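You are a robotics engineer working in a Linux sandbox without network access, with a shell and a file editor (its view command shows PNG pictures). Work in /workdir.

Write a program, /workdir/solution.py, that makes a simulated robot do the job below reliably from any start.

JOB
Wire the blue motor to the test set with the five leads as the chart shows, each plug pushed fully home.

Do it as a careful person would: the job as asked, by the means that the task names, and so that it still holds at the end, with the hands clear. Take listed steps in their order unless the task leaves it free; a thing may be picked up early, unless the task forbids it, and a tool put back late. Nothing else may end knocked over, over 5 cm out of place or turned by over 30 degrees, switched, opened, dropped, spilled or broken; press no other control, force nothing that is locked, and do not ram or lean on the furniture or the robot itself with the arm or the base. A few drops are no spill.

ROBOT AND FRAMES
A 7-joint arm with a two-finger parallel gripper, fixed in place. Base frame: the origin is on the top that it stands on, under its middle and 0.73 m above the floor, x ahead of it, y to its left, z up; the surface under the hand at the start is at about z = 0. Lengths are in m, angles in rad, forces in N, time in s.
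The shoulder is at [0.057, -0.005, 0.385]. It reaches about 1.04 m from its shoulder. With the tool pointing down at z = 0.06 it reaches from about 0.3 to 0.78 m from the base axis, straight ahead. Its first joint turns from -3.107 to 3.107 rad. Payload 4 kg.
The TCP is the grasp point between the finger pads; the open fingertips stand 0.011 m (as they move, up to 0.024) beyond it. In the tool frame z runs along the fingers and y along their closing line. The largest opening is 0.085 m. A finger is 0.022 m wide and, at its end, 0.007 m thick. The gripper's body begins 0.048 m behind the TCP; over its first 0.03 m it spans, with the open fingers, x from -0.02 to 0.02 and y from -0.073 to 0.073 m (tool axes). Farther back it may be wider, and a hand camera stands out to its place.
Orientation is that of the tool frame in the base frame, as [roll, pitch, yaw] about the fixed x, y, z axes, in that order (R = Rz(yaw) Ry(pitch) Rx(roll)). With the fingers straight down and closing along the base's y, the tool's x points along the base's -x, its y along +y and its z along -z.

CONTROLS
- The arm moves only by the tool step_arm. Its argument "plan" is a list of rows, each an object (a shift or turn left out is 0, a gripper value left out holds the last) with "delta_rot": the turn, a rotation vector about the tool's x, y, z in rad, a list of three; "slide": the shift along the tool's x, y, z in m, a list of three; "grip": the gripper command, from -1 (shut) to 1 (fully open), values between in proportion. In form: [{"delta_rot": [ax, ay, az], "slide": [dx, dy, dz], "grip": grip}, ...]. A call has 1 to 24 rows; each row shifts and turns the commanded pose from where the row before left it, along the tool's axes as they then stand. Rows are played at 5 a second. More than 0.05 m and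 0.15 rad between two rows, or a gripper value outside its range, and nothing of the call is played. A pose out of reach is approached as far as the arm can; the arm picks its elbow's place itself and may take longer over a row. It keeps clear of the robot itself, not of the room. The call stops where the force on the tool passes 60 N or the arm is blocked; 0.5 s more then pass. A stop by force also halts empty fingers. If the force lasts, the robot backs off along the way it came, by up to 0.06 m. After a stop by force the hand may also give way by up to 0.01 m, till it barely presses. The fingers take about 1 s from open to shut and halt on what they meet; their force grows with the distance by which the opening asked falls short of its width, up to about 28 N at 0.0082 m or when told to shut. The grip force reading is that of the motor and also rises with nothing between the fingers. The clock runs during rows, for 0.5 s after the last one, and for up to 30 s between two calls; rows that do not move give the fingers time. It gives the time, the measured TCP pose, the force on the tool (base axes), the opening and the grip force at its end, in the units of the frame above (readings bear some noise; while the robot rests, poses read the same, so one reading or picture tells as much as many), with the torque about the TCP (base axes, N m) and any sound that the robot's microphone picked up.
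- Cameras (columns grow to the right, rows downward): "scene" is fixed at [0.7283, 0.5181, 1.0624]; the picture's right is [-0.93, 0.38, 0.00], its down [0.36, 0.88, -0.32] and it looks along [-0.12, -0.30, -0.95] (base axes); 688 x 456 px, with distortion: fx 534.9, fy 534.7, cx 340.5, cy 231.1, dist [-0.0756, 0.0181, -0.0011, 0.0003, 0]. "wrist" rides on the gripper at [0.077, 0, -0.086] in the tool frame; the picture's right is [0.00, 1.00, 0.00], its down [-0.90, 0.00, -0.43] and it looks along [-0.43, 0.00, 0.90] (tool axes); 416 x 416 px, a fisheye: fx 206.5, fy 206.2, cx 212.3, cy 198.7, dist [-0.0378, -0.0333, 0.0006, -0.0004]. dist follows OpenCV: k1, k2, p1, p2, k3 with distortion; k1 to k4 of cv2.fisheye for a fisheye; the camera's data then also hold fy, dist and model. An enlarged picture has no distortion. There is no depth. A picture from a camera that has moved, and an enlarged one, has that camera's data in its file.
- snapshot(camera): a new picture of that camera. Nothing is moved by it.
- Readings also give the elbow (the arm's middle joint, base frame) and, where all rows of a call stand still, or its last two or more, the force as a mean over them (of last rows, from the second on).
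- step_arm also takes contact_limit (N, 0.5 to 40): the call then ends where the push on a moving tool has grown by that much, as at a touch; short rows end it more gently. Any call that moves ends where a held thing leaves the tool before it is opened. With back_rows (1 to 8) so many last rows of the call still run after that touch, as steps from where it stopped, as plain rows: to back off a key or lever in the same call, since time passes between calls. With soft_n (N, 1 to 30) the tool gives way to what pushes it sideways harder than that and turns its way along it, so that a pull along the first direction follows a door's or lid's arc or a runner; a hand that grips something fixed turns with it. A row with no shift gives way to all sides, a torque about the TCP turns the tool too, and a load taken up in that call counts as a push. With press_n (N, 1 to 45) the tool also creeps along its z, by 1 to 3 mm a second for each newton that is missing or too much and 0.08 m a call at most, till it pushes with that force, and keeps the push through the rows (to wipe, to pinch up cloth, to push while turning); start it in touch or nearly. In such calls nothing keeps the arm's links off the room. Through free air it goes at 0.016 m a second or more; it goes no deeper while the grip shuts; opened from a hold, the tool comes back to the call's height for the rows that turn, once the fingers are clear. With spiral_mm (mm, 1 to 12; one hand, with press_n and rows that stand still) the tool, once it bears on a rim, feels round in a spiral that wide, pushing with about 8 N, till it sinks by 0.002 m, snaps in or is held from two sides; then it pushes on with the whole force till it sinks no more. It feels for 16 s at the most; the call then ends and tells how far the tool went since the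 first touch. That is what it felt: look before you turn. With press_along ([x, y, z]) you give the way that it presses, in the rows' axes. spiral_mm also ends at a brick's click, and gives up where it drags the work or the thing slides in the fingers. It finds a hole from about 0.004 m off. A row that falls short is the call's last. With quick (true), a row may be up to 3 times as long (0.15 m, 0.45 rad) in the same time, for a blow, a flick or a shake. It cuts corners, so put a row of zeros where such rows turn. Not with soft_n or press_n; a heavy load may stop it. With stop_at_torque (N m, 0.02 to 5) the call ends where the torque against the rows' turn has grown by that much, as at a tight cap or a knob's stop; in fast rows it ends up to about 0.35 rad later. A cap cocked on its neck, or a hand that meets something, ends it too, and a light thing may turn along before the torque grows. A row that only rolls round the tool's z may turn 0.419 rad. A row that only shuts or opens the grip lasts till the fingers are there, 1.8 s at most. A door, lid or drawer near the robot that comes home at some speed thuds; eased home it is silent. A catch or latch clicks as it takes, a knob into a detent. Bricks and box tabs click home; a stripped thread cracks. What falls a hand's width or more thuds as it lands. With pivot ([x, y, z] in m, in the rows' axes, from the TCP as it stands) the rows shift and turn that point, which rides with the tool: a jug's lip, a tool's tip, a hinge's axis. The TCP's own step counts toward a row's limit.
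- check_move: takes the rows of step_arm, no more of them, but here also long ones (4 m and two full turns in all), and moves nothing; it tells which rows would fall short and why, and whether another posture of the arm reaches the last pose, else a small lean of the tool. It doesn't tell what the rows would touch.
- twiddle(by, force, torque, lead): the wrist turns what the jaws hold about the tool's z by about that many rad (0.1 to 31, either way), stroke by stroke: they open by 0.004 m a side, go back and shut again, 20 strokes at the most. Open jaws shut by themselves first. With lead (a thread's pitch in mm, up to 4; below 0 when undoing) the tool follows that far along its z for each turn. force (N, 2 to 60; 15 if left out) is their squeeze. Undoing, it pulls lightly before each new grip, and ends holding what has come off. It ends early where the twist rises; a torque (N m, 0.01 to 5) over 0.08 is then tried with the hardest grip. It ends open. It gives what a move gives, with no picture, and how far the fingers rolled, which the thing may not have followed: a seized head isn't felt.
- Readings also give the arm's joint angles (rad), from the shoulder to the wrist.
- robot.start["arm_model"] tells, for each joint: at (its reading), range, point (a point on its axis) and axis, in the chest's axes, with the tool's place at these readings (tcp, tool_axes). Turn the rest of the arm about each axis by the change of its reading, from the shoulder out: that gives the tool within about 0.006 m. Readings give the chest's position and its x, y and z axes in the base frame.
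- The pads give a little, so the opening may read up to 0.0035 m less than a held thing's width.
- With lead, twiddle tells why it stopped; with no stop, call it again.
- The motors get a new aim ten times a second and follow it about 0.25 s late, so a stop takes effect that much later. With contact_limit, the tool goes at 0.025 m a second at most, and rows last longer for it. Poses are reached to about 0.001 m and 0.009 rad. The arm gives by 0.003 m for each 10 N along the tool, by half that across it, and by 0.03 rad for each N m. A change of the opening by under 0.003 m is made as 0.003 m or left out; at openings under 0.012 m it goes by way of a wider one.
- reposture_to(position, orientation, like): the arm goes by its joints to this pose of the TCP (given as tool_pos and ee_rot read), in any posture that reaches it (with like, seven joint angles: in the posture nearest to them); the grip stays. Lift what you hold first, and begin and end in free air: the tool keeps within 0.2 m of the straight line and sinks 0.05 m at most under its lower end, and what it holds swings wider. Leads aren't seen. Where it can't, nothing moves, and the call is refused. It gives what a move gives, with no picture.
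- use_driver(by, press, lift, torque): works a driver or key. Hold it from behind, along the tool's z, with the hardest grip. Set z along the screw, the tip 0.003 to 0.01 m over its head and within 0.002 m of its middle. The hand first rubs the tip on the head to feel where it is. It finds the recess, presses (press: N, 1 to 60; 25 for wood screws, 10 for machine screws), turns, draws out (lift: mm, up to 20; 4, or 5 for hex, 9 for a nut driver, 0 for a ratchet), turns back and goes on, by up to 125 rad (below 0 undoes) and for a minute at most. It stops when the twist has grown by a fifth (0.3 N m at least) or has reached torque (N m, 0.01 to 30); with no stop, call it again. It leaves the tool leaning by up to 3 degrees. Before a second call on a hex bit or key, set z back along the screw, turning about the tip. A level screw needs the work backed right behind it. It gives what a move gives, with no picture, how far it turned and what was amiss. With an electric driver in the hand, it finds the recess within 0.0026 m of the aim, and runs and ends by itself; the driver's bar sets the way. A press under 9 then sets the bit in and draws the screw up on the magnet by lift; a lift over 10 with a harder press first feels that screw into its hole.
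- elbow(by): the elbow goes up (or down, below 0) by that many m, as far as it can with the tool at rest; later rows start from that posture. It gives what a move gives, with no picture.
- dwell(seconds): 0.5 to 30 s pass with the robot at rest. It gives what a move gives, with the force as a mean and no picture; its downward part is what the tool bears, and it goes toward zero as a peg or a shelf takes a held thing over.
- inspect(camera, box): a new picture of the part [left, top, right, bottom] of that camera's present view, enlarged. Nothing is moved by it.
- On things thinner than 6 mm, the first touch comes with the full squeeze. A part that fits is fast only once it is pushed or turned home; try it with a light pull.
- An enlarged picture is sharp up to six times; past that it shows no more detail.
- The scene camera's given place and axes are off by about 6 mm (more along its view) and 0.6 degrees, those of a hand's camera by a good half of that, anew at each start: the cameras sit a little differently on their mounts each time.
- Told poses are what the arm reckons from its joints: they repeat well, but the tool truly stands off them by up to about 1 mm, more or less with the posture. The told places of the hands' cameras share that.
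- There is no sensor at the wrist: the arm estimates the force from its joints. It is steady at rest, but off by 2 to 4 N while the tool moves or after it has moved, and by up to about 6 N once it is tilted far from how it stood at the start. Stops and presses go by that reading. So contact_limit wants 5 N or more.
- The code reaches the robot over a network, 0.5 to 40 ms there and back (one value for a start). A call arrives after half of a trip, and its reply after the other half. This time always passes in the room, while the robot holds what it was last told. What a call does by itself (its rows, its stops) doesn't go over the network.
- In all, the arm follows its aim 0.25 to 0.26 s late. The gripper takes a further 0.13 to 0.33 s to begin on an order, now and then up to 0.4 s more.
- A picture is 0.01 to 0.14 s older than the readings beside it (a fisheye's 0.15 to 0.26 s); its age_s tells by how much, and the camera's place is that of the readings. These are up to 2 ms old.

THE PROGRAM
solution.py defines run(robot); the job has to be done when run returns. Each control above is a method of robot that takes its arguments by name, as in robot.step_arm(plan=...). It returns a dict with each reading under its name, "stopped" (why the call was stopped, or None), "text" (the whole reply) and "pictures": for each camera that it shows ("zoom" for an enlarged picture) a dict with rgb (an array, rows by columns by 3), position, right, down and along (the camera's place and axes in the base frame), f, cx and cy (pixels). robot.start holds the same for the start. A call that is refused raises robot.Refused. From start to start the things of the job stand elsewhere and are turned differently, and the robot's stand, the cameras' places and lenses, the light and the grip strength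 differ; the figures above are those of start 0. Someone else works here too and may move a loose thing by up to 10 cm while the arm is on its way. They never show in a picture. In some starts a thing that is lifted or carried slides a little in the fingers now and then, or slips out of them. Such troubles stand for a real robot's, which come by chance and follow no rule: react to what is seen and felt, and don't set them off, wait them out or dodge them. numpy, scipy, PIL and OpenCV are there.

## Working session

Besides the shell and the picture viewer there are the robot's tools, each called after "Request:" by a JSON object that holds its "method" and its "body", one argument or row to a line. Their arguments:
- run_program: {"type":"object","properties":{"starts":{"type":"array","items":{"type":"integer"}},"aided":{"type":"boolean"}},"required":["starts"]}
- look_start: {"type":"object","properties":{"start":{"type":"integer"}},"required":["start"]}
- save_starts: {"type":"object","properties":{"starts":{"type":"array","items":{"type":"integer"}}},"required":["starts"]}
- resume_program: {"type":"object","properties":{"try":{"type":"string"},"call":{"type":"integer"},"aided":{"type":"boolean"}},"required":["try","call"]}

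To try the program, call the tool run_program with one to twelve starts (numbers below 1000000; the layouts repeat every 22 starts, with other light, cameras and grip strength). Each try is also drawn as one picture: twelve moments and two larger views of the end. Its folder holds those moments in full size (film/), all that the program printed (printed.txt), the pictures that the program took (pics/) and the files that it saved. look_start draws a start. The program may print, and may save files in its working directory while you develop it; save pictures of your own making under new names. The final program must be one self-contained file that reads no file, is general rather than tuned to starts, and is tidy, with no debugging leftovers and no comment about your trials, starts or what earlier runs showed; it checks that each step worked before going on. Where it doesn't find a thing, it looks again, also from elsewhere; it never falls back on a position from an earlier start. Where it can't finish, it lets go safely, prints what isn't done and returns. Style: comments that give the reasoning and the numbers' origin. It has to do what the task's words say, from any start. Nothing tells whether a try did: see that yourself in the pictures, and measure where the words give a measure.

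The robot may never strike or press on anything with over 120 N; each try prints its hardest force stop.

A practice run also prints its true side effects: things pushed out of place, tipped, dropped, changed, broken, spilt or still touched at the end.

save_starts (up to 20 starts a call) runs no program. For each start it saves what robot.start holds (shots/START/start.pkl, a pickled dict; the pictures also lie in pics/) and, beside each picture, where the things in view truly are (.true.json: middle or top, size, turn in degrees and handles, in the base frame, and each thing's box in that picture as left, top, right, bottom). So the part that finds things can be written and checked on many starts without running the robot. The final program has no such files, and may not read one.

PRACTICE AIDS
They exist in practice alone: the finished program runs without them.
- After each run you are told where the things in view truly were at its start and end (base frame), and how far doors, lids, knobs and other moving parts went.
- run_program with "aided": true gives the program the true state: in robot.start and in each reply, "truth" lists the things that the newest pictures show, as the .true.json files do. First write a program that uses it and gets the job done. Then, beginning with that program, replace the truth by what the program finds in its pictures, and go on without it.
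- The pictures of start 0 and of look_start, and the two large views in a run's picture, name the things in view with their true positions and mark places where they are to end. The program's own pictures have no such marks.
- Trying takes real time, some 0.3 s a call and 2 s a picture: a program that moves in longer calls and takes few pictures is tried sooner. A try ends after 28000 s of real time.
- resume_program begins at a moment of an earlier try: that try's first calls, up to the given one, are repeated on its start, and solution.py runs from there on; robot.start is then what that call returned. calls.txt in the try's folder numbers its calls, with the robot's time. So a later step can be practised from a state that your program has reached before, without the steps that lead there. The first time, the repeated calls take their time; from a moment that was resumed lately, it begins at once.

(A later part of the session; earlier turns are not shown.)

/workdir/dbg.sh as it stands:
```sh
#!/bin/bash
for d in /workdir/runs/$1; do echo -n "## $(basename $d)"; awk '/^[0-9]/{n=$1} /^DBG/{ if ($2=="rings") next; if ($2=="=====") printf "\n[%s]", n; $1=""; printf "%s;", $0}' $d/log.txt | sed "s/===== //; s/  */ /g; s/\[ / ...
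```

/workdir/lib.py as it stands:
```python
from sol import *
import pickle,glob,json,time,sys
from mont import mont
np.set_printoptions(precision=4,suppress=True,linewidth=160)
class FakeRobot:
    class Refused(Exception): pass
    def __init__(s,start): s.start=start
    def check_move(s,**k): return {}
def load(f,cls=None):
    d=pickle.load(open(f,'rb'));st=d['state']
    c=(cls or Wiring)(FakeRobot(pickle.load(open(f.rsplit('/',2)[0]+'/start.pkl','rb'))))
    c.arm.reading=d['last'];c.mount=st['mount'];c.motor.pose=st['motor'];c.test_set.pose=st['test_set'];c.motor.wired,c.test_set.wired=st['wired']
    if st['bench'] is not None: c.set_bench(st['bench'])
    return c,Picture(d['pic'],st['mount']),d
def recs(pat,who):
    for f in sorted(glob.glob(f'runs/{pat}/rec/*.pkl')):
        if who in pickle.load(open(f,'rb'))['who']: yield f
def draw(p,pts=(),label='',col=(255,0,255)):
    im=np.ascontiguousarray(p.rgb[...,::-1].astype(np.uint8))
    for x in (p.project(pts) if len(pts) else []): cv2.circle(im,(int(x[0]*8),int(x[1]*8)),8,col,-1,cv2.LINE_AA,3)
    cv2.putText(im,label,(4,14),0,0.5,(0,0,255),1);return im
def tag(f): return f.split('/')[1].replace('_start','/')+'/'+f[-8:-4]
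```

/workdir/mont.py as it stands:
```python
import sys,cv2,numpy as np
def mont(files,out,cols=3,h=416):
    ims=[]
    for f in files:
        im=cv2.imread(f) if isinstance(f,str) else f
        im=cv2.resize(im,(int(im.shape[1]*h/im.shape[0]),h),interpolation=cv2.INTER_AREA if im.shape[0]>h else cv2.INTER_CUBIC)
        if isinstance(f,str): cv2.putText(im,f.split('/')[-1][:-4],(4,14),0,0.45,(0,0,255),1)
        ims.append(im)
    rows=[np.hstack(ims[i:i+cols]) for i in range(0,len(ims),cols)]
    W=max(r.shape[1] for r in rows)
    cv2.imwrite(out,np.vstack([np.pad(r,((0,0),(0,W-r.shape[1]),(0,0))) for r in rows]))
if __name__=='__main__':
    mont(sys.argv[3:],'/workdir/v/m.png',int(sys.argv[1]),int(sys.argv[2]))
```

Request:
{"method": "run_program", "body": {
  "starts": [29,54,37,35,57,34,24,30,31,33,36,38],
  "aided": true
}}

```text
start 29: the program ran to its end; ended at 120 s after 91 calls; force stops 0; side effects: none; picture: runs/021_start29/film.png
truly, at the start (base frame, m): red test lead middle [0.451, 0.414, 0.002]; red plug middle [0.757, 0.432, 0.006], turned 85.0 degrees; red plug middle [0.145, 0.396, 0.006], turned 67.0 degrees; black test lead middle [0.365, 0.294, 0.002]; black plug middle [0.673, 0.325, 0.006], turned 67.0 degrees; yellow test lead middle [0.486, 0.382, 0.005]; yellow plug middle [0.783, 0.37, 0.006], turned 85.0 degrees; yellow plug middle [0.203, 0.464, 0.006], turned -108.0 degrees; blue test lead middle [0.315, 0.355, 0.002]; blue plug middle [0.624, 0.361, 0.006], turned 51.0 degrees; blue plug middle [0.005, 0.348, 0.006], turned 77.0 degrees; green test lead middle [0.343, 0.432, 0.002]; green plug middle [0.652, 0.449, 0.006], turned 77.0 degrees; green plug middle [0.035, 0.414, 0.006], turned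 84.0 degrees; wiring chart middle [0.686, -0.011, 0.133], turned -176.0 degrees; motor test set middle [0.55, 0.208, 0.035], turned -174.0 degrees
truly, at the end (base frame, m): red test lead middle [0.451, 0.414, 0.002]; red plug middle [0.757, 0.432, 0.006], turned 85.0 degrees; red plug middle [0.145, 0.396, 0.006], turned 67.0 degrees; black test lead middle [0.365, 0.294, 0.002]; black plug middle [0.673, 0.325, 0.006], turned 67.0 degrees; black plug middle [0.057, 0.262, 0.006], turned 76.0 degrees; yellow test lead middle [0.486, 0.382, 0.005]; yellow plug middle [0.783, 0.37, 0.006], turned 85.0 degrees; yellow plug middle [0.203, 0.464, 0.006], turned -108.0 degrees; blue test lead middle [0.315, 0.355, 0.002]; blue plug middle [0.624, 0.361, 0.006], turned 51.0 degrees; blue plug middle [0.005, 0.348, 0.006], turned 77.0 degrees; green test lead middle [0.343, 0.432, 0.002]; green plug middle [0.652, 0.449, 0.006], turned 77.0 degrees; green plug middle [0.035, 0.414, 0.006], turned 84.0 degrees; blue motor middle [0.266, 0.255, 0.069], turned 179.0 degrees

start 54: the program ran to its end; ended at 130 s after 113 calls; force stops 0; side effects: none; picture: runs/021_start54/film.png
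truly, at the start (base frame, m): red test lead middle [0.62, 0.329, 0.004]; red plug middle [0.927, 0.304, 0.006], turned 81.0 degrees; red plug middle [0.315, 0.371, 0.006], turned 69.0 degrees; black test lead middle [0.481, 0.227, 0.002]; black plug middle [0.786, 0.277, 0.006], turned 70.0 degrees; black plug middle [0.175, 0.176, 0.006], turned 80.0 degrees; yellow test lead middle [0.491, 0.432, 0.002]; yellow plug middle [0.801, 0.436, 0.006], turned 63.0 degrees; yellow plug middle [0.182, 0.428, 0.006], turned 58.0 degrees; blue test lead middle [0.552, 0.35, 0.002]; blue plug middle [0.858, 0.371, 0.006], turned -87.0 degrees; blue plug middle [0.244, 0.338, 0.006], turned 66.0 degrees; green test lead middle [0.451, 0.333, 0.004]; green plug middle [0.754, 0.386, 0.007], turned -169.0 degrees; green plug middle [0.146, 0.29, 0.006], turned 96.0 degrees; blue motor middle [0.376, 0.194, 0.069], turned -175.0 degrees
truly, at the end (base frame, m): red test lead middle [0.62, 0.329, 0.004]; red plug middle [0.927, 0.304, 0.006], turned 81.0 degrees; red plug middle [0.315, 0.371, 0.006], turned 69.0 degrees; black test lead middle [0.481, 0.227, 0.002]; black plug middle [0.786, 0.277, 0.006], turned -80.0 degrees; black plug middle [0.177, 0.176, 0.006], turned 96.0 degrees; yellow test lead middle [0.491, 0.432, 0.002]; yellow plug middle [0.801, 0.436, 0.006], turned 63.0 degrees; yellow plug middle [0.182, 0.428, 0.006], turned 58.0 degrees; blue test lead middle [0.552, 0.35, 0.002]; blue plug middle [0.858, 0.371, 0.006], turned -87.0 degrees; blue plug middle [0.244, 0.338, 0.006], turned 66.0 degrees; green test lead middle [0.451, 0.333, 0.004]; green plug middle [0.754, 0.386, 0.007], turned -169.0 degrees; green plug middle [0.146, 0.29, 0.006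], turned 96.0 degrees; blue motor middle [0.388, 0.157, 0.071], turned -155.0 degrees

start 37: the program ran to its end; ended at 141 s after 127 calls; force stops 0; side effects: none; picture: runs/021_start37/film.png
truly, at the start (base frame, m): red test lead middle [0.605, 0.305, 0.002]; red plug middle [0.914, 0.29, 0.006], turned 55.0 degrees; red plug middle [0.295, 0.32, 0.006], turned 44.0 degrees; black test lead middle [0.512, 0.173, 0.002]; black plug middle [0.813, 0.231, 0.006], turned 92.0 degrees; black plug middle [0.212, 0.106, 0.006], turned 102.0 degrees; yellow test lead middle [0.498, 0.389, 0.002]; yellow plug middle [0.808, 0.39, 0.006], turned 63.0 degrees; yellow plug middle [0.189, 0.388, 0.006], turned 58.0 degrees; blue test lead middle [0.448, 0.287, 0.002]; blue plug middle [0.755, 0.262, 0.006], turned -30.0 degrees; blue plug middle [0.139, 0.288, 0.006], turned 78.0 degrees; green test lead middle [0.489, 0.344, 0.002]; green plug middle [0.798, 0.344, 0.006], turned 77.0 degrees; green plug middle [0.179, 0.343, 0.006], turned 78.0 degrees; blue motor middle [0.384, 0.135, 0.069], turned -178.0 degrees
truly, at the end (base frame, m): red test lead middle [0.605, 0.305, 0.002]; red plug middle [0.914, 0.29, 0.006], turned 55.0 degrees; red plug middle [0.295, 0.32, 0.006], turned 44.0 degrees; black test lead middle [0.526, 0.178, 0.003]; black plug middle [0.82, 0.231, 0.006], turned -72.0 degrees; black plug middle [0.237, 0.119, 0.006], turned -63.0 degrees; yellow test lead middle [0.498, 0.389, 0.002]; yellow plug middle [0.808, 0.39, 0.006], turned 63.0 degrees; yellow plug middle [0.189, 0.388, 0.006], turned 58.0 degrees; blue test lead middle [0.448, 0.287, 0.002]; blue plug middle [0.755, 0.262, 0.006], turned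 -30.0 degrees; blue plug middle [0.139, 0.288, 0.006], turned 78.0 degrees; green test lead middle [0.489, 0.344, 0.002]; green plug middle [0.798, 0.344, 0.006], turned 77.0 degrees; green plug middle [0.179, 0.343, 0.006], turned 78.0 degrees; blue motor middle [0.402, 0.086, 0.07], turned -165.0 degrees

start 35: the program ran to its end; ended at 127 s after 104 calls; force stops 0; side effects: none; picture: runs/021_start35/film.png
truly, at the start (base frame, m): red test lead middle [0.47, 0.303, 0.003]; red plug middle [0.779, 0.307, 0.006], turned -80.0 degrees; red plug middle [0.16, 0.306, 0.006], turned 84.0 degrees; black test lead middle [0.55, 0.184, 0.002]; black plug middle [0.852, 0.115, 0.006], turned -104.0 degrees; black plug middle [0.248, 0.25, 0.011], turned -62.0 degrees; yellow test lead middle [0.593, 0.362, 0.002]; yellow plug middle [0.902, 0.351, 0.006], turned 61.0 degrees; yellow plug middle [0.283, 0.372, 0.006], turned 49.0 degrees; blue test lead middle [0.428, 0.27, 0.003]; blue plug middle [0.733, 0.26, 0.006], turned 102.0 degrees; blue plug middle [0.127, 0.27, 0.006], turned 94.0 degrees; green test lead middle [0.435, 0.295, 0.002]; green plug middle [0.738, 0.341, 0.006], turned 64.0 degrees; green plug middle [0.137, 0.221, 0.006], turned 69.0 degrees; wiring chart middle [0.686, -0.104, 0.133], turned -175.0 degrees
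truly, at the end (base frame, m): red test lead middle [0.47, 0.303, 0.003]; red plug middle [0.779, 0.307, 0.006], turned -80.0 degrees; red plug middle [0.16, 0.306, 0.006], turned 84.0 degrees; black test lead middle [0.559, 0.171, 0.002]; black plug middle [0.857, 0.112, 0.006], turned -81.0 degrees; black plug middle [0.259, 0.246, 0.01], turned -60.0 degrees; yellow test lead middle [0.593, 0.362, 0.002]; yellow plug middle [0.902, 0.351, 0.006], turned 61.0 degrees; yellow plug middle [0.283, 0.372, 0.006], turned 49.0 degrees; blue test lead middle [0.428, 0.27, 0.003]; blue plug middle [0.733, 0.26, 0.006], turned 102.0 degrees; blue plug middle [0.127, 0.27, 0.006], turned 94.0 degrees; green test lead middle [0.435, 0.295, 0.002]; green plug middle [0.738, 0.341, 0.006], turned 64.0 degrees; green plug middle [0.137, 0.221, 0.006], turned 44.0 degrees; wiring chart middle [0.686, -0.104, 0.133], turned -175.0 degrees

start 57: the program ran to its end; ended at 127 s after 105 calls; force stops 0; side effects: none; picture: runs/021_start57/film.png
truly, at the start (base frame, m): red test lead middle [0.47, 0.303, 0.003]; red plug middle [0.779, 0.307, 0.006], turned -80.0 degrees; red plug middle [0.16, 0.306, 0.006], turned 84.0 degrees; black test lead middle [0.55, 0.184, 0.002]; black plug middle [0.248, 0.25, 0.011], turned -62.0 degrees; yellow test lead middle [0.593, 0.362, 0.002]; yellow plug middle [0.902, 0.351, 0.006], turned 61.0 degrees; yellow plug middle [0.283, 0.372, 0.006], turned 49.0 degrees; blue test lead middle [0.428, 0.27, 0.003]; blue plug middle [0.733, 0.26, 0.006], turned 102.0 degrees; blue plug middle [0.127, 0.27, 0.006], turned 94.0 degrees; green test lead middle [0.435, 0.295, 0.002]; green plug middle [0.738,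 0.341, 0.006], turned 64.0 degrees; green plug middle [0.137, 0.221, 0.006], turned 69.0 degrees; blue motor middle [0.326, 0.154, 0.069], turned -179.0 degrees; motor test set middle [0.613, 0.139, 0.038], turned 179.0 degrees
truly, at the end (base frame, m): red test lead middle [0.47, 0.303, 0.003]; red plug middle [0.779, 0.307, 0.006], turned -80.0 degrees; red plug middle [0.16, 0.306, 0.006], turned 84.0 degrees; black test lead middle [0.553, 0.174, 0.002]; black plug middle [0.853, 0.113, 0.006], turned -82.0 degrees; black plug middle [0.252, 0.249, 0.011], turned -60.0 degrees; yellow test lead middle [0.593, 0.362, 0.002]; yellow plug middle [0.902, 0.351, 0.006], turned 61.0 degrees; yellow plug middle [0.283, 0.372, 0.006], turned 49.0 degrees; blue test lead middle [0.428, 0.27, 0.003]; blue plug middle [0.733, 0.26, 0.006], turned 102.0 degrees; blue plug middle [0.127, 0.27, 0.006], turned 94.0 degrees; green test lead middle [0.435, 0.295, 0.002]; green plug middle [0.738, 0.341, 0.006], turned 65.0 degrees; green plug middle [0.137, 0.221, 0.006], turned 53.0 degrees; wiring chart middle [0.686, -0.104, 0.133], turned -175.0 degrees

start 34: the program ran to its end; ended at 1020 s after 705 calls; force stops 0; side effects: none; picture: runs/021_start34/film.png
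truly, at the start (base frame, m): red test lead middle [0.547, 0.364, 0.002]; red plug middle [0.856, 0.377, 0.006], turned 64.0 degrees; red plug middle [0.237, 0.359, 0.006], turned 57.0 degrees; black test lead middle [0.581, 0.316, 0.003]; black plug middle [0.884, 0.331, 0.006], turned -87.0 degrees; black plug middle [0.278, 0.295, 0.006], turned -71.0 degrees; yellow test lead middle [0.495, 0.436, 0.002]; yellow plug middle [0.804, 0.435, 0.006], turned 63.0 degrees; yellow plug middle [0.185, 0.436, 0.006], turned 55.0 degrees; blue test lead middle [0.459, 0.297, 0.003]; blue plug middle [0.768, 0.322, 0.006], turned -78.0 degrees; blue plug middle [0.15, 0.271, 0.006], turned 87.0 degrees; green test lead middle [0.46, 0.384, 0.002]; green plug middle [0.767, 0.417, 0.006], turned 77.0 degrees; green plug middle [0.15, 0.379, 0.006], turned 65.0 degrees; wiring chart middle [0.597, -0.056, 0.133], turned -172.0 degrees
truly, at the end (base frame, m): red test lead middle [0.529, 0.268, 0.114]; red plug middle [0.717, 0.222, 0.081], turned 98.0 degrees; red plug middle [0.402, 0.16, 0.149], turned -59.0 degrees; black test lead middle [0.503, 0.28, 0.106]; black plug middle [0.677, 0.216, 0.081], turned 99.0 degrees; black plug middle [0.355, 0.208, 0.149], turned -88.0 degrees; yellow test lead middle [0.491, 0.278, 0.094]; yellow plug middle [0.638, 0.211, 0.081], turned 98.0 degrees; yellow plug middle [0.392, 0.199, 0.149], turned -73.0 degrees; blue test lead middle [0.492, 0.271, 0.115]; blue plug middle [0.598, 0.205, 0.081], turned 98.0 degrees; blue plug middle [0.365, 0.169, 0.149], turned -73.0 degrees; green test lead middle [0.451, 0.22, 0.161]; green plug middle [0.558, 0.199, 0.081], turned 98.0 degrees; green plug middle [0.329, 0.177, 0.149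], turned -73.0 degrees; motor test set middle [0.643, 0.173, 0.035], turned -172.0 degrees

start 24: the program ran to its end; ended at 832 s after 603 calls; force stops 0; side effects: none; picture: runs/021_start24/film.png
truly, at the start (base frame, m): red test lead middle [0.493, 0.326, 0.003]; red plug middle [0.799, 0.316, 0.006], turned 71.0 degrees; red plug middle [0.186, 0.348, 0.006], turned 89.0 degrees; black test lead middle [0.504, 0.336, 0.005]; black plug middle [0.804, 0.374, 0.006], turned -91.0 degrees; black plug middle [0.205, 0.294, 0.006], turned 119.0 degrees; yellow test lead middle [0.438, 0.434, 0.002]; yellow plug middle [0.748, 0.442, 0.006], turned 64.0 degrees; yellow plug middle [0.129, 0.426, 0.006], turned 59.0 degrees; blue test lead middle [0.418, 0.312, 0.004]; blue plug middle [0.722, 0.336, 0.006], turned 107.0 degrees; blue plug middle [0.112, 0.311, 0.006], turned -89.0 degrees; green test lead middle [0.416, 0.376, 0.002]; green plug middle [0.726, 0.386, 0.006], turned 79.0 degrees; green plug middle [0.107, 0.365, 0.006], turned 80.0 degrees; blue motor middle [0.333, 0.167, 0.069], turned 171.0 degrees
truly, at the end (base frame, m): red test lead middle [0.481, 0.229, 0.124]; red plug middle [0.685, 0.199, 0.081], turned -5.0 degrees; red plug middle [0.368, 0.145, 0.149], turned 21.0 degrees; black test lead middle [0.462, 0.26, 0.114]; black plug middle [0.645, 0.203, 0.081], turned 85.0 degrees; black plug middle [0.318, 0.189, 0.149], turned -54.0 degrees; yellow test lead middle [0.458, 0.262, 0.093]; yellow plug middle [0.605, 0.206, 0.081], turned 85.0 degrees; yellow plug middle [0.355, 0.183, 0.149], turned -55.0 degrees; blue test lead middle [0.437, 0.254, 0.095]; blue plug middle [0.565, 0.21, 0.081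], turned 39.0 degrees; blue plug middle [0.331, 0.15, 0.149], turned -70.0 degrees; green test lead middle [0.426, 0.265, 0.109]; green plug middle [0.525, 0.214, 0.081], turned 84.0 degrees; green plug middle [0.293, 0.156, 0.149], turned -70.0 degrees; motor test set middle [0.602, 0.169, 0.035], turned 175.0 degrees

start 30: the program ran to its end; ended at 1501 s after 1057 calls; force stops 0; side effects: none; picture: runs/021_start30/film.png
truly, at the start (base frame, m): red test lead middle [0.519, 0.247, 0.003]; red plug middle [0.828, 0.26, 0.006], turned 86.0 degrees; red plug middle [0.212, 0.265, 0.007], turned 164.0 degrees; black test lead middle [0.538, 0.164, 0.003]; black plug middle [0.847, 0.159, 0.006], turned 82.0 degrees; black plug middle [0.229, 0.167, 0.006], turned 9.0 degrees; yellow test lead middle [0.603, 0.323, 0.002]; yellow plug middle [0.912, 0.314, 0.006], turned 61.0 degrees; yellow plug middle [0.293, 0.331, 0.006], turned 56.0 degrees; blue test lead middle [0.494, 0.182, 0.002]; blue plug middle [0.796, 0.214, 0.006], turned 94.0 degrees; blue plug middle [0.192, 0.136, 0.006], turned -80.0 degrees; green test lead middle [0.413, 0.256, 0.003]; green plug middle [0.717, 0.293, 0.006], turned 96.0 degrees; green plug middle [0.108, 0.235, 0.006], turned 94.0 degrees; wiring chart middle [0.605, -0.193, 0.133], turned -173.0 degrees
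truly, at the end (base frame, m): red test lead middle [0.521, 0.154, 0.062]; red plug middle [0.726, 0.099, 0.081], turned -2.0 degrees; red plug middle [0.458, 0.118, 0.007], turned -94.0 degrees; black test lead middle [0.569, 0.118, 0.101]; black plug middle [0.687, 0.09, 0.081], turned -18.0 degrees; black plug middle [0.358, 0.092, 0.149], turned 139.0 degrees; yellow test lead middle [0.523, 0.155, 0.089]; yellow plug middle [0.648, 0.081, 0.081], turned 104.0 degrees; yellow plug middle [0.396, 0.095, 0.149], turned -131.0 degrees; blue test lead middle [0.5, 0.144, 0.098]; blue plug middle [0.609, 0.072, 0.081], turned 118.0 degrees; blue plug middle [0.38, 0.058, 0.149], turned -174.0 degrees; green test lead middle [0.437, 0.139, 0.093]; green plug middle [0.57, 0.062, 0.081], turned 118.0 degrees; green plug middle [0.342, 0.055, 0.149], turned -86.0 degrees; motor test set middle [0.657, 0.044, 0.035], turned -167.0 degrees

start 31: the program ran to its end; ended at 1578 s after 1080 calls; force stops 0; side effects: none; picture: runs/021_start31/film.png
truly, at the start (base frame, m): red test lead middle [0.548, 0.294, 0.002]; red plug middle [0.858, 0.288, 0.006], turned 48.0 degrees; red plug middle [0.239, 0.299, 0.006], turned 36.0 degrees; black test lead middle [0.523, 0.232, 0.002]; black plug middle [0.833, 0.229, 0.006], turned 60.0 degrees; black plug middle [0.214, 0.235, 0.006], turned 70.0 degrees; yellow test lead middle [0.554, 0.379, 0.002]; yellow plug middle [0.863, 0.383, 0.006], turned 63.0 degrees; yellow plug middle [0.244, 0.374, 0.006], turned 59.0 degrees; blue test lead middle [0.435, 0.279, 0.002]; blue plug middle [0.744, 0.275, 0.006], turned 57.0 degrees; blue plug middle [0.125, 0.281, 0.006], turned 75.0 degrees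; green test lead middle [0.439, 0.328, 0.002]; green plug middle [0.749, 0.325, 0.006], turned 76.0 degrees; green plug middle [0.13, 0.329, 0.006], turned 78.0 degrees; blue motor middle [0.38, 0.135, 0.069], turned -165.0 degrees
truly, at the end (base frame, m): red test lead middle [0.548, 0.291, 0.002]; red plug middle [0.858, 0.285, 0.006], turned 59.0 degrees; red plug middle [0.239, 0.299, 0.006], turned 89.0 degrees; black test lead middle [0.497, 0.259, 0.063]; black plug middle [0.739, 0.298, 0.007], turned 34.0 degrees; black plug middle [0.368, 0.144, 0.149], turned -23.0 degrees; yellow test lead middle [0.523, 0.23, 0.093]; yellow plug middle [0.657, 0.174, 0.081], turned 93.0 degrees; yellow plug middle [0.403, 0.158, 0.149], turned -68.0 degrees; blue test lead middle [0.414, 0.29, 0.007]; blue plug middle [0.673, 0.297, 0.007], turned -127.0 degrees; blue plug middle [0.301, 0.258, 0.008], turned -96.0 degrees; green test lead middle [0.431, 0.297, 0.053]; green plug middle [0.443, 0.405, -0.181], turned -174.0 degrees; green plug middle [0.364, 0.103, 0.149], turned -56.0 degrees; blue motor middle [0.393, 0.133, 0.069], turned -158.0 degrees

start 33: the program ran to its end; ended at 1260 s after 852 calls; force stops 0; side effects: none; picture: runs/021_start33/film.png
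truly, at the start (base frame, m): red test lead middle [0.49, 0.207, 0.002]; red plug middle [0.8, 0.212, 0.006], turned 51.0 degrees; red plug middle [0.181, 0.202, 0.006], turned 40.0 degrees; black test lead middle [0.554, 0.25, 0.002]; black plug middle [0.863, 0.263, 0.006], turned 63.0 degrees; black plug middle [0.245, 0.237, 0.006], turned 73.0 degrees; yellow test lead middle [0.478, 0.376, 0.002]; yellow plug middle [0.787, 0.37, 0.006], turned 62.0 degrees; yellow plug middle [0.168, 0.381, 0.006], turned 57.0 degrees; blue test lead middle [0.459, 0.264, 0.002]; blue plug middle [0.768, 0.279, 0.006], turned 61.0 degrees; blue plug middle [0.15, 0.247, 0.006], turned 79.0 degrees; green test lead middle [0.478, 0.341, 0.002]; green plug middle [0.788, 0.336, 0.006], turned 76.0 degrees; green plug middle [0.169, 0.346, 0.006], turned 78.0 degrees; blue motor middle [0.381, 0.107, 0.069], turned 166.0 degrees
truly, at the end (base frame, m): red test lead middle [0.405, 0.271, 0.007]; red plug middle [0.696, 0.222, 0.006], turned 87.0 degrees; red plug middle [0.173, 0.243, 0.006], turned -100.0 degrees; black test lead middle [0.526, 0.183, 0.099]; black plug middle [0.703, 0.137, 0.081], turned 59.0 degrees; black plug middle [0.38, 0.11, 0.15], turned -75.0 degrees; yellow test lead middle [0.516, 0.192, 0.093]; yellow plug middle [0.663, 0.138, 0.081], turned 59.0 degrees; yellow plug middle [0.417, 0.11, 0.149], turned -59.0 degrees; blue test lead middle [0.463, 0.292, 0.059]; blue plug middle [0.487, 0.43, -0.166], turned -179.0 degrees; blue plug middle [0.399, 0.074, 0.149], turned -36.0 degrees; green test lead middle [0.448, 0.179, 0.09]; green plug middle [0.583, 0.139, 0.081], turned 74.0 degrees; green plug middle [0.361, 0.073, 0.149], turned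 -60.0 degrees; motor test set middle [0.663, 0.1, 0.035], turned 179.0 degrees

start 36: the program ran to its end; ended at 961 s after 673 calls; force stops 0; side effects: none; picture: runs/021_start36/film.png
truly, at the start (base frame, m): red test lead middle [0.528, 0.313, 0.002]; red plug middle [0.838, 0.322, 0.006], turned 52.0 degrees; red plug middle [0.219, 0.307, 0.006], turned 22.0 degrees; black test lead middle [0.508, 0.241, 0.002]; black plug middle [0.817, 0.233, 0.006], turned 60.0 degrees; black plug middle [0.199, 0.249, 0.006], turned 69.0 degrees; yellow test lead middle [0.482, 0.379, 0.002]; yellow plug middle [0.792, 0.387, 0.006], turned 64.0 degrees; yellow plug middle [0.173, 0.369, 0.006], turned 59.0 degrees; blue test lead middle [0.375, 0.285, 0.002]; blue plug middle [0.685, 0.274, 0.006], turned 56.0 degrees; blue plug middle [0.066, 0.294, 0.006], turned 76.0 degrees; green test lead middle [0.411, 0.336, 0.002]; green plug middle [0.721, 0.345, 0.006], turned 78.0 degrees; green plug middle [0.102, 0.325, 0.006], turned 80.0 degrees; blue motor middle [0.316, 0.148, 0.069], turned 176.0 degrees
truly, at the end (base frame, m): red test lead middle [0.5, 0.227, 0.137]; red plug middle [0.677, 0.149, 0.081], turned 77.0 degrees; red plug middle [0.353, 0.128, 0.149], turned -79.0 degrees; black test lead middle [0.451, 0.232, 0.12]; black plug middle [0.638, 0.158, 0.081], turned 77.0 degrees; black plug middle [0.299, 0.168, 0.149], turned -79.0 degrees; yellow test lead middle [0.458, 0.25, 0.107]; yellow plug middle [0.599, 0.167, 0.081], turned 77.0 degrees; yellow plug middle [0.337, 0.165, 0.149], turned -78.0 degrees; blue test lead middle [0.42, 0.098, 0.111]; blue plug middle [0.56, 0.175, 0.081], turned 78.0 degrees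; blue plug middle [0.315, 0.131, 0.149], turned -35.0 degrees; green test lead middle [0.371, 0.242, 0.108]; green plug middle [0.521, 0.184, 0.081], turned 78.0 degrees; green plug middle [0.277, 0.133, 0.149], turned -63.0 degrees; motor test set middle [0.591, 0.13, 0.035], turned 168.0 degrees

start 38: the program ran to its end; ended at 1276 s after 863 calls; force stops 0; side effects: none; picture: runs/021_start38/film.png
truly, at the start (base frame, m): red test lead middle [0.542, 0.293, 0.002]; red plug middle [0.85, 0.27, 0.006], turned 48.0 degrees; red plug middle [0.233, 0.315, 0.007], turned -90.0 degrees; black test lead middle [0.47, 0.244, 0.002]; black plug middle [0.78, 0.244, 0.006], turned 61.0 degrees; black plug middle [0.161, 0.244, 0.006], turned 75.0 degrees; yellow test lead middle [0.507, 0.352, 0.002]; yellow plug middle [0.815, 0.337, 0.006], turned 74.0 degrees; yellow plug middle [0.198, 0.367, 0.006], turned -52.0 degrees; blue test lead middle [0.384, 0.268, 0.002]; blue plug middle [0.693, 0.265, 0.006], turned 59.0 degrees; blue plug middle [0.074, 0.269, 0.006], turned 75.0 degrees; green test lead middle [0.43, 0.344, 0.004]; green plug middle [0.725, 0.385, 0.006], turned -88.0 degrees; green plug middle [0.13, 0.335, 0.006], turned -87.0 degrees; wiring chart middle [0.616, -0.146, 0.133], turned 178.0 degrees
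truly, at the end (base frame, m): red test lead middle [0.502, 0.213, 0.124]; red plug middle [0.693, 0.168, 0.081], turned 108.0 degrees; red plug middle [0.368, 0.106, 0.149], turned -69.0 degrees; black test lead middle [0.468, 0.21, 0.1]; black plug middle [0.655, 0.155, 0.081], turned 109.0 degrees; black plug middle [0.317, 0.15, 0.149], turned -68.0 degrees; yellow test lead middle [0.529, 0.18, 0.135]; yellow plug middle [0.617, 0.143, 0.081], turned 153.0 degrees; yellow plug middle [0.355, 0.144, 0.149], turned 157.0 degrees; blue test lead middle [0.425, 0.077, 0.095]; blue plug middle [0.579, 0.13, 0.082], turned 110.0 degrees; blue plug middle [0.331, 0.111, 0.149], turned -82.0 degrees; green test lead middle [0.43, 0.063, 0.181]; green plug middle [0.541, 0.118, 0.081], turned 34.0 degrees; green plug middle [0.293, 0.116, 0.149], turned 68.0 degrees; motor test set middle [0.629, 0.107, 0.035], turned -162.0 degrees
```

```bash
cd /workdir; for s in 29 54 37 35 57; do ./dbg.sh "021_start$s"; done; for s in 29 54 37 35 57; do tail -5 runs/021_start$s/printed.txt | cut -c1-300; done
```

```text
## 021_start29 travel False;
[91] END 0 t 119.8 real 88;

## 021_start54 travel True; up [-3 -2 -6] [-6 -6 -10] 1.8; up [-2 2 -5] [-11 -6 -19] 11.5; up [2 2 -1] [-6 0 -24] 11.2; up [1 5 -3] [-6 -5 -25] 11.5; swing [0 6 -3] [-6 0 -21] 12.1; swing [-2 4 -4] [-4 1 -18] 12.4; swing STOP [-6 4 -9] [-3 -3 -20] 12.4;
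[113] END 0 t 129.5 real 140;

## 021_start37 travel True; up [-4 -2 -6] [-10 -8 -9] 1.8; up [-3 1 -4] [-15 -5 -19] 11.5; up [2 1 0] [-11 -3 -20] 11.3; up [2 -1 -1] [-8 -6 -20] 11.3; swing [3 4 4] [2 -2 -25] 11.3; swing [1 -1 3] [-1 -1 -20] 11.3; swing [-2 -1 1] [-6 -2 -18] 11.3; swing [-1 -2 1] [-10 -8 -16] 11.3; swing [0 -1 0] [-8 -10 -18] 11.3; down [0 0 -1] [-8 -12 -18] 1.8; down [1 1 3] [-7 -10 -9] 1.8; down [0 0 1] [-9 -8 -10] 1.8; down [2 2 8] [-4 -2 13] 1.3; back [7 -11 6] [12 -22 21] 11.3; back [1 -7 7] [10 -29 30] 11.3; back [1 -4 7] [1 -32 35] 1.8; back STOP [3 -6 11] [1 -4 -10] 1.8;
[127] END 0 t 14.9 real 162;

## 021_start35 shove 90 15; v .08 True [-1 3 -2]; v .065 True [1 16 -2]; v .05 True [14 21 -10]; v .035 False [0 2 -2];
[104] END 0 t 127.2 real 126;

## 021_start57 shove 90 0; v .08 True [-2 2 0]; v .065 True [1 16 -2]; v .05 True [11 30 -6]; v .035 False [-1 3 -1];
[105] END 0 t 127.0 real 127;
```

```bash
cd /workdir; for s in 30 31 33; do ./dbg.sh "021_start$s" | cut -c1-520; done
```

```text
## 021_start30
[78] black set; nogrip [(1,0,12,-9)]; rough [.015,.018,.349,.0,.0,.0] [[.22,-.2],[.22,-.2],[.09,-.15]]; slip -.1; over [7.2 0. -0. ]; !! the plug has slid in the fingers;
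[130] black set; nogrip [(0,0,44,31)]; rough [.015,.018,.0,.0,.0,.004] [[.07,-.16],[.07,-.16],[.07,-.14]]; slip -1.4; over [-1.2 .8 -.6]; push False -6.4; circle False -7.1 [-12.2,-2.9,25.6]; circle False -7.4 [-12.4,-3.3,29.0]; circle False -19.0 [-14.5,-2.7,3.0]; over [-3.6 .9 9.9]; push False -19.0; over [-4.3 1.5 1.8]; push False -19.6; !! the plug doesnt go home;
[211] black set; over [-.1 -0. -1.4]; push True -14.8;
[250] black motor; nogrip [(1,0,11,-36)]; rough [.008,.018,.611,.209,1.0,.0] [[-.3,-.18],[-.3,-.18],[-.31,-.13]]; !! the black plug is not where it was;
[274] black motor; nogrip [(1,0,93,-36)]; rough [.008,.018,.611,.209,1.0,.0] [[-.3,-.18],[-.3,-.18],[-.31,-.14]]; !! the black plug is not where it was;
[295] black motor; nogrip [(1,0,93,-36)]; rough [.008,.018,.611,.209,1.0,.0] [[-.3,-.18],[-.3,-.18],[-.31,-.14]];
[326] black motor; nogrip [(1,0,90,-6)]; rough [.015,.018,.0,.0,.0,.0] [[-.3,-.14],[-.3,-.14],[-.33,-.1]]; slip -3.3; slip -.3; over [-.6 .4 0. ]; push True -1.7;
[384] yellow set; over [-.5 .1 .1]; push True -11.2;
[436] yellow motor; over [.4 .4 .4]; push True -1.9;
[477] green set; over [1.3 .1 -.3]; push True -1.9;
[519] green motor; nogrip [(1,0,27,1)]; rough [.023,.018,.349,.0,.0,.0] [[-.5,-.12],[-.5,-.12],[-.5,-.1]]; slip 1.9; over [-.4 .6 2.3]; push True -1.0;
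[572] blue set; nogrip [(1,0,46,-26)]; rough [.015,.018,.349,.0,.0,.0] [[.19,-.16],[.19,-.16],[.16,-.14]]; slip 7.1; slip 6.5; slip 8.4; !! the cable keeps drawing the plug out of the pads;
[624] blue set; over [-.7 -.1 -1.3]; push True -11.3;
[659] blue motor; nogrip [(1,0,27,-22)]; rough [.015,.018,.349,.209,.0,.0] [[-.44,-.23],[-.44,-.23],[-.42,-.15]]; slip 5.2; slip -1.1; over [-2.2 .4 -1.1]; push True -14.2;
[717] red set; over [-.2 -0. -.3]; push True -12.2;
[763] red motor; !! no loose red plug is to be seen;
[815] red motor; !! no loose red plug is to be seen;
[864] red motor; !! no loose red plug is to be seen;
[912] red motor; !! no loose red plug is to be seen;
[960] red motor; !! no loose red plug is to be seen;
[1009] red motor; !! no loose red plug is to be seen;
[1057] red motor;
[1057] END 9 t 1501.2 real 1841;

## 021_start31
[83] black set; nogrip [(1,0,25,-21)]; rough [.015,.018,.349,.0,.0,.0] [[.2,-.18],[.2,-.18],[.19,-.08]]; slip 2.5; over [-3.3 -.6 3.4]; spiral -.0007; push False -2.9; over [1.5 -.9 -7.1]; !! the plug has slid in the fingers;
[145] black set; noroute [(1,0,8,71)]; rough [.015,.018,.611,.209,.0,.0] [[.2,-.11],[.2,-.11],[.2,-.09]]; !! the black plug is not where it was;
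[162] black set; noroute [(1,0,8,71)]; rough [.015,.018,.611,.209,.0,.0] [[.2,-.11],[.2,-.11],[.19,-.09]]; !! the black plug is not where it was;
[179] black set; noroute [(1,0,8,71)]; rough [.015,.018,.611,.209,.0,.0] [[.2,-.11],[.2,-.11],[.2,-.09]]; !! the black plug is not where it was;
[196] black motor; nogrip [(1,0,18,-10)]; rough [.023,.018,.0,.0,.0,.0] [[-.42,-.19],[-.42,-.19],[-.42,-.17]]; slip .0; over [-0. -0. .3]; push True -8.4;
[258] black set; over [-6.7 -.7 2.6]; !! the plug has slid in the fingers;
[305] black set; !! the black plug is not where it was;
[346] black set; !! the black plug is not where it was;
[384] yellow set; over [-.8 -.1 .1]; push True -11.5;
[421] yellow motor; over [.5 -.1 -.2]; push True -9.4;
[468] green set; nogrip [(1,1,18,48)]; rough [.0,.013,.349,.0,.0,.0] [[.12,-.09],[.06,-.09],[.08,-.1]];
[504] green set; nogrip [(0,0,20,42)]; rough [.0,.013,.349,.0,.0,.0] [[.08,-.1],[.02,-.1],[.1,-.1]];
[537] green set; nogrip [(0,0,4,29)]; rough [.015,.018,.349,.0,.0,.004] [[.1,-.11],[.1,-.11],[.09,-.09]]; slip -.1; over [2.3 -.5 .6]; push False -5.9; circle False -7.0 [-7.6,-4.7,24.5]; circle True -11.8 [-5.7,-4.7,21.5];
[596] green motor; over [0. -.2 .4]; push True -8.3;
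[644] blue set; nogrip [(0,0,32,0)]; rough [.015,.018,.349,-.209,.0,.0] [[.12,-.14],[.12,-.14],[.11,-.12]]; !! the fingers landed on something;
[695] blue set; nogrip [(0,0,32,19)]; rough [.0,.013,.0,.0,.0,.0] [[.11,-.12],[-.14,-.15],[.03,-.13]]; !! the arm stopped: stopped in row 8: the arm was blocked;
[726] blue set; !! the arm stopped: the arm was blocked;
[729] blue set; !! the arm stopped: the arm was blocked;
[732] blue motor; !! the arm stopped: the arm was blocked;
[735] blue motor; !! the arm stopped: the arm was blocked;
[738] blue motor; nogrip [(1,0,67,1)]; rough [.015,.018,.0,.0,.0,.0] [[-.31,-.14],[-.31,-.14],[-.32,-.15]]; slip .5; norings; over [0. .1 .3]; spiral -.0016; norings; over [.4 -.3 .3]; spiral -.0015; norings; over [.2 -.3 .1]; spiral -.0018; !! the plug doesnt go home;
[819] blue motor; nogrip [(1,0,68,-28)]; rough [.008,.018,.0,.0,.0,.0] [[-.31,-.16],[-.31,-.16],[-.32,-.13]]; !! the blue plug is not where it was;
[836] blue set; nogrip [(0,0,52,-17)]; rough [.015,.018,.611,-.209,.0,.0] [[.08,-.12],[.08,-.12],[.06,-.12]]; !! the fingers landed on something;
[870] blue set; nogrip [(0,0,67,20)]; rough [.015,.018,.0,.0,.0,.004] [[.06,-.12],[.06,-.12],[.04,-.12]]; slip 3.2; slip 3.7; slip 1.2; over [-2.3 -.3 1.8]; push False -2.5; circle False -2.7 [-9.9,-2.1,25.6]; circle False -3.0 [-1.9,-1.3,28.8]; circle False -3.2 [-13.3,-1.5,34.6]; over [-2.5 -.4 1.7]; push False -2.4; circle False -2.6 [-7.6,.6,25.5]; circle False -3.3 [-1.0,-1.2,29.6]; circle False -3.5 [-11.1,-2.1,35.1]; over [-2.3 -.3 1.3]; push False -2.8; circle False -3.1 [-8.6,-1.1,25.8]; circle False -3.3 
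[966] blue set; nogrip [(0,0,38,64)]; rough [.015,.018,.0,.0,.0,.004] [[.04,-.12],[.04,-.12],[.07,-.11]]; slip -1.3; over [-8.7 -.5 4.2]; !! the plug has slid in the fingers;
[1014] blue motor; nogrip [(1,0,74,-46)]; rough [.008,.018,.349,.0,1.0,.0] [[-.33,-.18],[-.33,-.18],[-.35,-.16]];
[1048] blue motor; nogrip [(1,0,36,-12)]; rough [.015,.018,.0,.0,.0,.0] [[-.35,-.16],[-.35,-.16],[-.34,-.13]]; !! the fingers landed on something;
[1080] blue motor;
[1080] END 5 t 1577.8 real 2504;

## 021_start33
[79] black set; over [1.2 -.1 -.2]; push False -6.5; circle False -6.4 [-13.4,-4.0,25.4]; circle False -6.6 [-15.1,-3.9,28.8]; circle False -7.5 [-17.0,-4.5,33.0]; over [1.4 .3 -1.2]; push True -1.6;
[132] black motor; nogrip [(0,0,33,-19)]; rough [.015,.018,.0,.0,.0,.004] [[-.45,-.17],[-.45,-.17],[-.45,-.12]];
[173] black motor; over [1.6 .3 -.9]; push True -7.8;
[216] yellow set; over [-.5 .2 .4]; push True -12.0;
[264] yellow motor; over [-.8 -.2 .6]; push True -11.3;
[308] green set; over [-.3 .2 -.8]; push True -8.1;
[354] green motor; over [0. .3 -.6]; push True -9.1;
[398] blue set; over [.5 .2 -2. ]; push True -11.2;
[443] blue motor; over [3.1 .2 -.7]; push False -3.9; circle False -4.8 [.1,-4.8,24.5]; circle False -5.0 [.0,-4.7,29.3]; circle False -6.9 [.6,-4.3,3.0]; over [2.2 .1 -1.4]; push True -9.0;
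[509] red set; nogrip [(1,0,1000,-25)]; !! there is no way to get at the red plug;
[531] red set; nogrip [(1,0,1000,-25)]; rough [.0,.013,.611,.0,.0,.0] [[.13,-.2],[-.13,-.2],[.11,-.15]]; !! the fingers landed on something;
[558] red set; !! the arm fell short;
[561] red set; !! the arm fell short;
[564] red motor; !! the arm stopped: the arm was blocked;
[567] red motor; !! the arm stopped: the arm was blocked;
[570] red motor; !! the arm stopped: the arm was blocked;
[573] red motor; !! the arm stopped: the arm was blocked;
[576] red set; !! the arm fell short;
[581] red set; !! the arm fell short;
[585] red set; !! the arm fell short;
[589] red motor; nogrip [(1,0,1000,-1)]; rough [.015,.018,.349,.0,.0,.0] [[-.51,-.21],[-.51,-.21],[-.51,-.18]]; slip -1.0; norings; over [0. .3 -.8]; spiral -.0065; norings; over [0. .5 -.7]; spiral -.0068; norings; over [2. -1. -1.1]; spiral -.0069; !! the plug doesnt go home;
[678] red motor; norings; over [.6 .2 -.6]; spiral -.0057; norings; over [-.5 .3 -.8]; spiral -.0051; norings; over [-.7 .5 -.4]; spiral -.0045; !! the plug doesnt go home;
[754] red motor; nogrip [(1,0,1000,3)]; rough [.015,.018,.349,.0,.0,.0] [[-.51,-.19],[-.51,-.19],[-.5,-.17]]; slip 9.2; slip 4.3; slip 2.7; !! the cable keeps drawing the plug out of the pads;
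[852] END 8 t 1259.8 real 1969;
```

View /workdir/runs/021_start30/film.png

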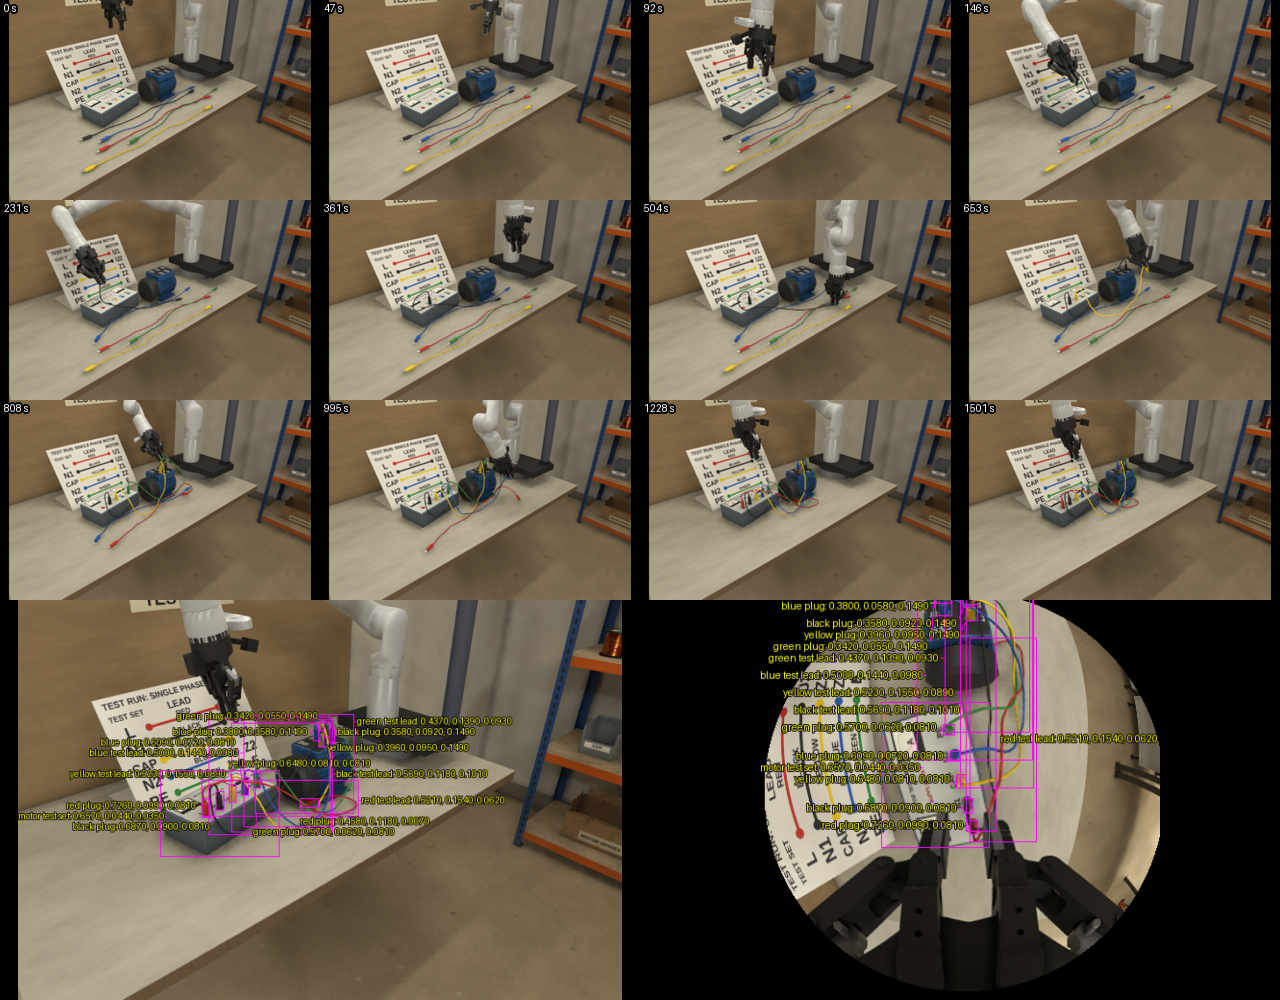

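```bash
cd /workdir; cat jumps.py tops.py ov.py summ.py | head -120; ls runs/021_start30/film | head -20
```

```text
from lib import *
import re
for run in sorted(glob.glob('runs/'+sys.argv[1])):
    low=[int(l.split()[0]) for l in open(run+'/log.txt') if re.match(r'\d+ (step|repo) t',l) and (eval(re.search(r' p (\[.*?\])',l).group(1))[2]<0.05 or any(w in l for w in('carry','enter','push','recover','put_down')))]
    seen={};r=[]
    for f in sorted(glob.glob(run+'/rec/*.pkl')):
        n=int(f[-8:-4]);d=pickle.load(open(f,'rb'))
        for t in d['truth'] or []:
            if 'plug' in t['name']: continue
            k=t['name']
            if k in seen:
                m,c=seen[k];dd=np.linalg.norm(np.subtract(t['centre'],c))
                if dd>.006 and ('lead' not in k or not any(m<=x<=n for x in low)): r.append((m,n,k,np.round(np.subtract(t['centre'],c),3).tolist()))
            seen[k]=(n,t['centre'])
    if r: print(run[5:],r)
# usage: tops.py run:call:colour ...   rectified overviews after these calls
from rp import *
ims=[]
for a in sys.argv[1:]:
    run,n,col=a.split(':');r=rp(run.replace('/','_start'),int(n),col)
    if not r: continue
    c,plug=r
    im=top(c,plug);cv2.putText(im,a,(4,14),0,.5,(0,0,255),1)
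    mid=c.on_bench(plug.middle);px=lambda p:(int((c.on_bench(p)[0]-mid[0]+.22)*1000),int((.02-c.on_bench(p)[1])*1000))
    for b in [c.motor.boxes()[1],c.motor.boxes()[4],c.test_set.boxes()[0],STAND[0]]:
        P=b.corners()[[0,2,6,4]];cv2.polylines(im,[np.array([px(p) for p in P])],True,(0,255,0),1)
    ims.append(im)
mont(ims,'v/m.png',4,360)
from lib import *
# usage: ov.py run who cols height [from to]
run,who,cols,h=sys.argv[1:5];lo,hi=(int(x) for x in (sys.argv[5:7] or (0,9999)))
ims=[]
for f in sorted(glob.glob(f'runs/{run}/rec/*.pkl')):
    if not lo<=int(f[-8:-4])<=hi: continue
    d=pickle.load(open(f,'rb'))
    if not any(w in d['who'] for w in who.split(',')): continue
    im=np.ascontiguousarray(d['pic']['rgb'][...,::-1])
    if 'model' in d['pic']: im=np.ascontiguousarray(im[30:290,82:342])
    im=cv2.resize(im,(int(h),int(h)),interpolation=cv2.INTER_AREA if im.shape[0]>int(h) else cv2.INTER_CUBIC)
    cv2.putText(im,f[-8:-4]+' '+d['who'].split('/')[-2][:12],(4,14),0,0.5,(0,0,255),1);ims.append(im)
mont(ims,'v/m.png',int(cols),int(h))
# per run: what the last truth says about the plugs, and device moves
from lib import *
for run in sorted(glob.glob('runs/'+sys.argv[1])):
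    seen={};first={};moved=[]
    for f in sorted(glob.glob(run+'/rec/*.pkl')):
        d=pickle.load(open(f,'rb'))
        for t in d['truth'] or []:
            if t['name'] in('blue motor','motor test set','wiring chart'):
                if t['name'] in seen and np.linalg.norm(np.subtract(t['centre'],seen[t['name']]))>.004: moved.append((f[-8:-4],t['name'],np.round(np.subtract(t['centre'],seen[t['name']]),3).tolist()))
                seen[t['name']]=t['centre']
    print(run[5:],moved)
00_0s.png
01_47s.png
02_92s.png
03_146s.png
04_231s.png
05_361s.png
06_504s.png
07_653s.png
08_808s.png
09_995s.png
10_1228s.png
11_1501s.png
```

```bash
cd /workdir; cat lib.py rp.py; python ov.py 021_start30 overlook 3 400 650 815
```

```text
from sol import *
import pickle,glob,json,time,sys
from mont import mont
np.set_printoptions(precision=4,suppress=True,linewidth=160)
class FakeRobot:
    class Refused(Exception): pass
    def __init__(s,start): s.start=start
    def check_move(s,**k): return {}
def load(f,cls=None):
    d=pickle.load(open(f,'rb'));st=d['state']
    c=(cls or Wiring)(FakeRobot(pickle.load(open(f.rsplit('/',2)[0]+'/start.pkl','rb'))))
    c.arm.reading=d['last'];c.mount=st['mount'];c.motor.pose=st['motor'];c.test_set.pose=st['test_set'];c.motor.wired,c.test_set.wired=st['wired']
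    if st['bench'] is not None: c.set_bench(st['bench'])
    return c,Picture(d['pic'],st['mount']),d
def recs(pat,who):
    for f in sorted(glob.glob(f'runs/{pat}/rec/*.pkl')):
        if who in pickle.load(open(f,'rb'))['who']: yield f
def draw(p,pts=(),label='',col=(255,0,255)):
    im=np.ascontiguousarray(p.rgb[...,::-1].astype(np.uint8))
    for x in (p.project(pts) if len(pts) else []): cv2.circle(im,(int(x[0]*8),int(x[1]*8)),8,col,-1,cv2.LINE_AA,3)
    cv2.putText(im,label,(4,14),0,0.5,(0,0,255),1);return im
def tag(f): return f.split('/')[1].replace('_start','/')+'/'+f[-8:-4]
# replay find_plug from records: rp(run, call number of the ===== line)
from lib import *
def rp(run,n,colour,cls=None):
    fs=[f for f in sorted(glob.glob(f'runs/{run}/rec/*.pkl')) if int(f[-8:-4])>n]
    ov=None
    for f in fs:
        who=pickle.load(open(f,'rb'))['who']
        if 'overlook' in who: ov=f
        elif 'find_plug/look_closer' in who:
            c,p,d=load(ov,cls);eye=p.pose[:3,3]
            ray=p.pose[:3,:3]@[0,-np.sin(rad(15)),np.cos(rad(15))];centre=eye-ray*eye[2]/ray[2]
            c.overview=c.bench_view(p,centre,.36);c.loose=c.overview.plugs()
            c2,p2,_=load(f,cls);c.arm.reading=c2.arm.reading;c.enlarge=lambda pts:p2
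            mid=p2.pose[:3,3]-p2.pose[:3,2]*p2.pose[2,3]/p2.pose[2,2]
            plug=min((x for x in c.loose if x.colour==colour),key=lambda x:np.linalg.norm(x.middle-mid),default=None)
            if plug is None: print('none',run,n);return
            c.loose.remove(plug);seen=c.look_closer(plug)
            if seen: return c,seen
def top(c,plug,marks=()):
    mid=c.on_bench(plug.middle);g=plane_grid(c.bench@frame((mid[0],-.16,.004)),.22,.18,.001)[::-1]
    im=np.ascontiguousarray(c.overview.picture.sample(g)[...,::-1].astype(np.uint8))
    px=lambda p:(int((c.on_bench(p)[0]-mid[0]+.22)*1000),int((.02-c.on_bench(p)[1])*1000))
    for m in [plug.pose]+list(marks): cv2.arrowedLine(im,px(apply(m,(0,0,-.04))),px(apply(m,(0,0,.016))),(255,0,255) if m is plug.pose else (255,255,0),1)
    return im
```

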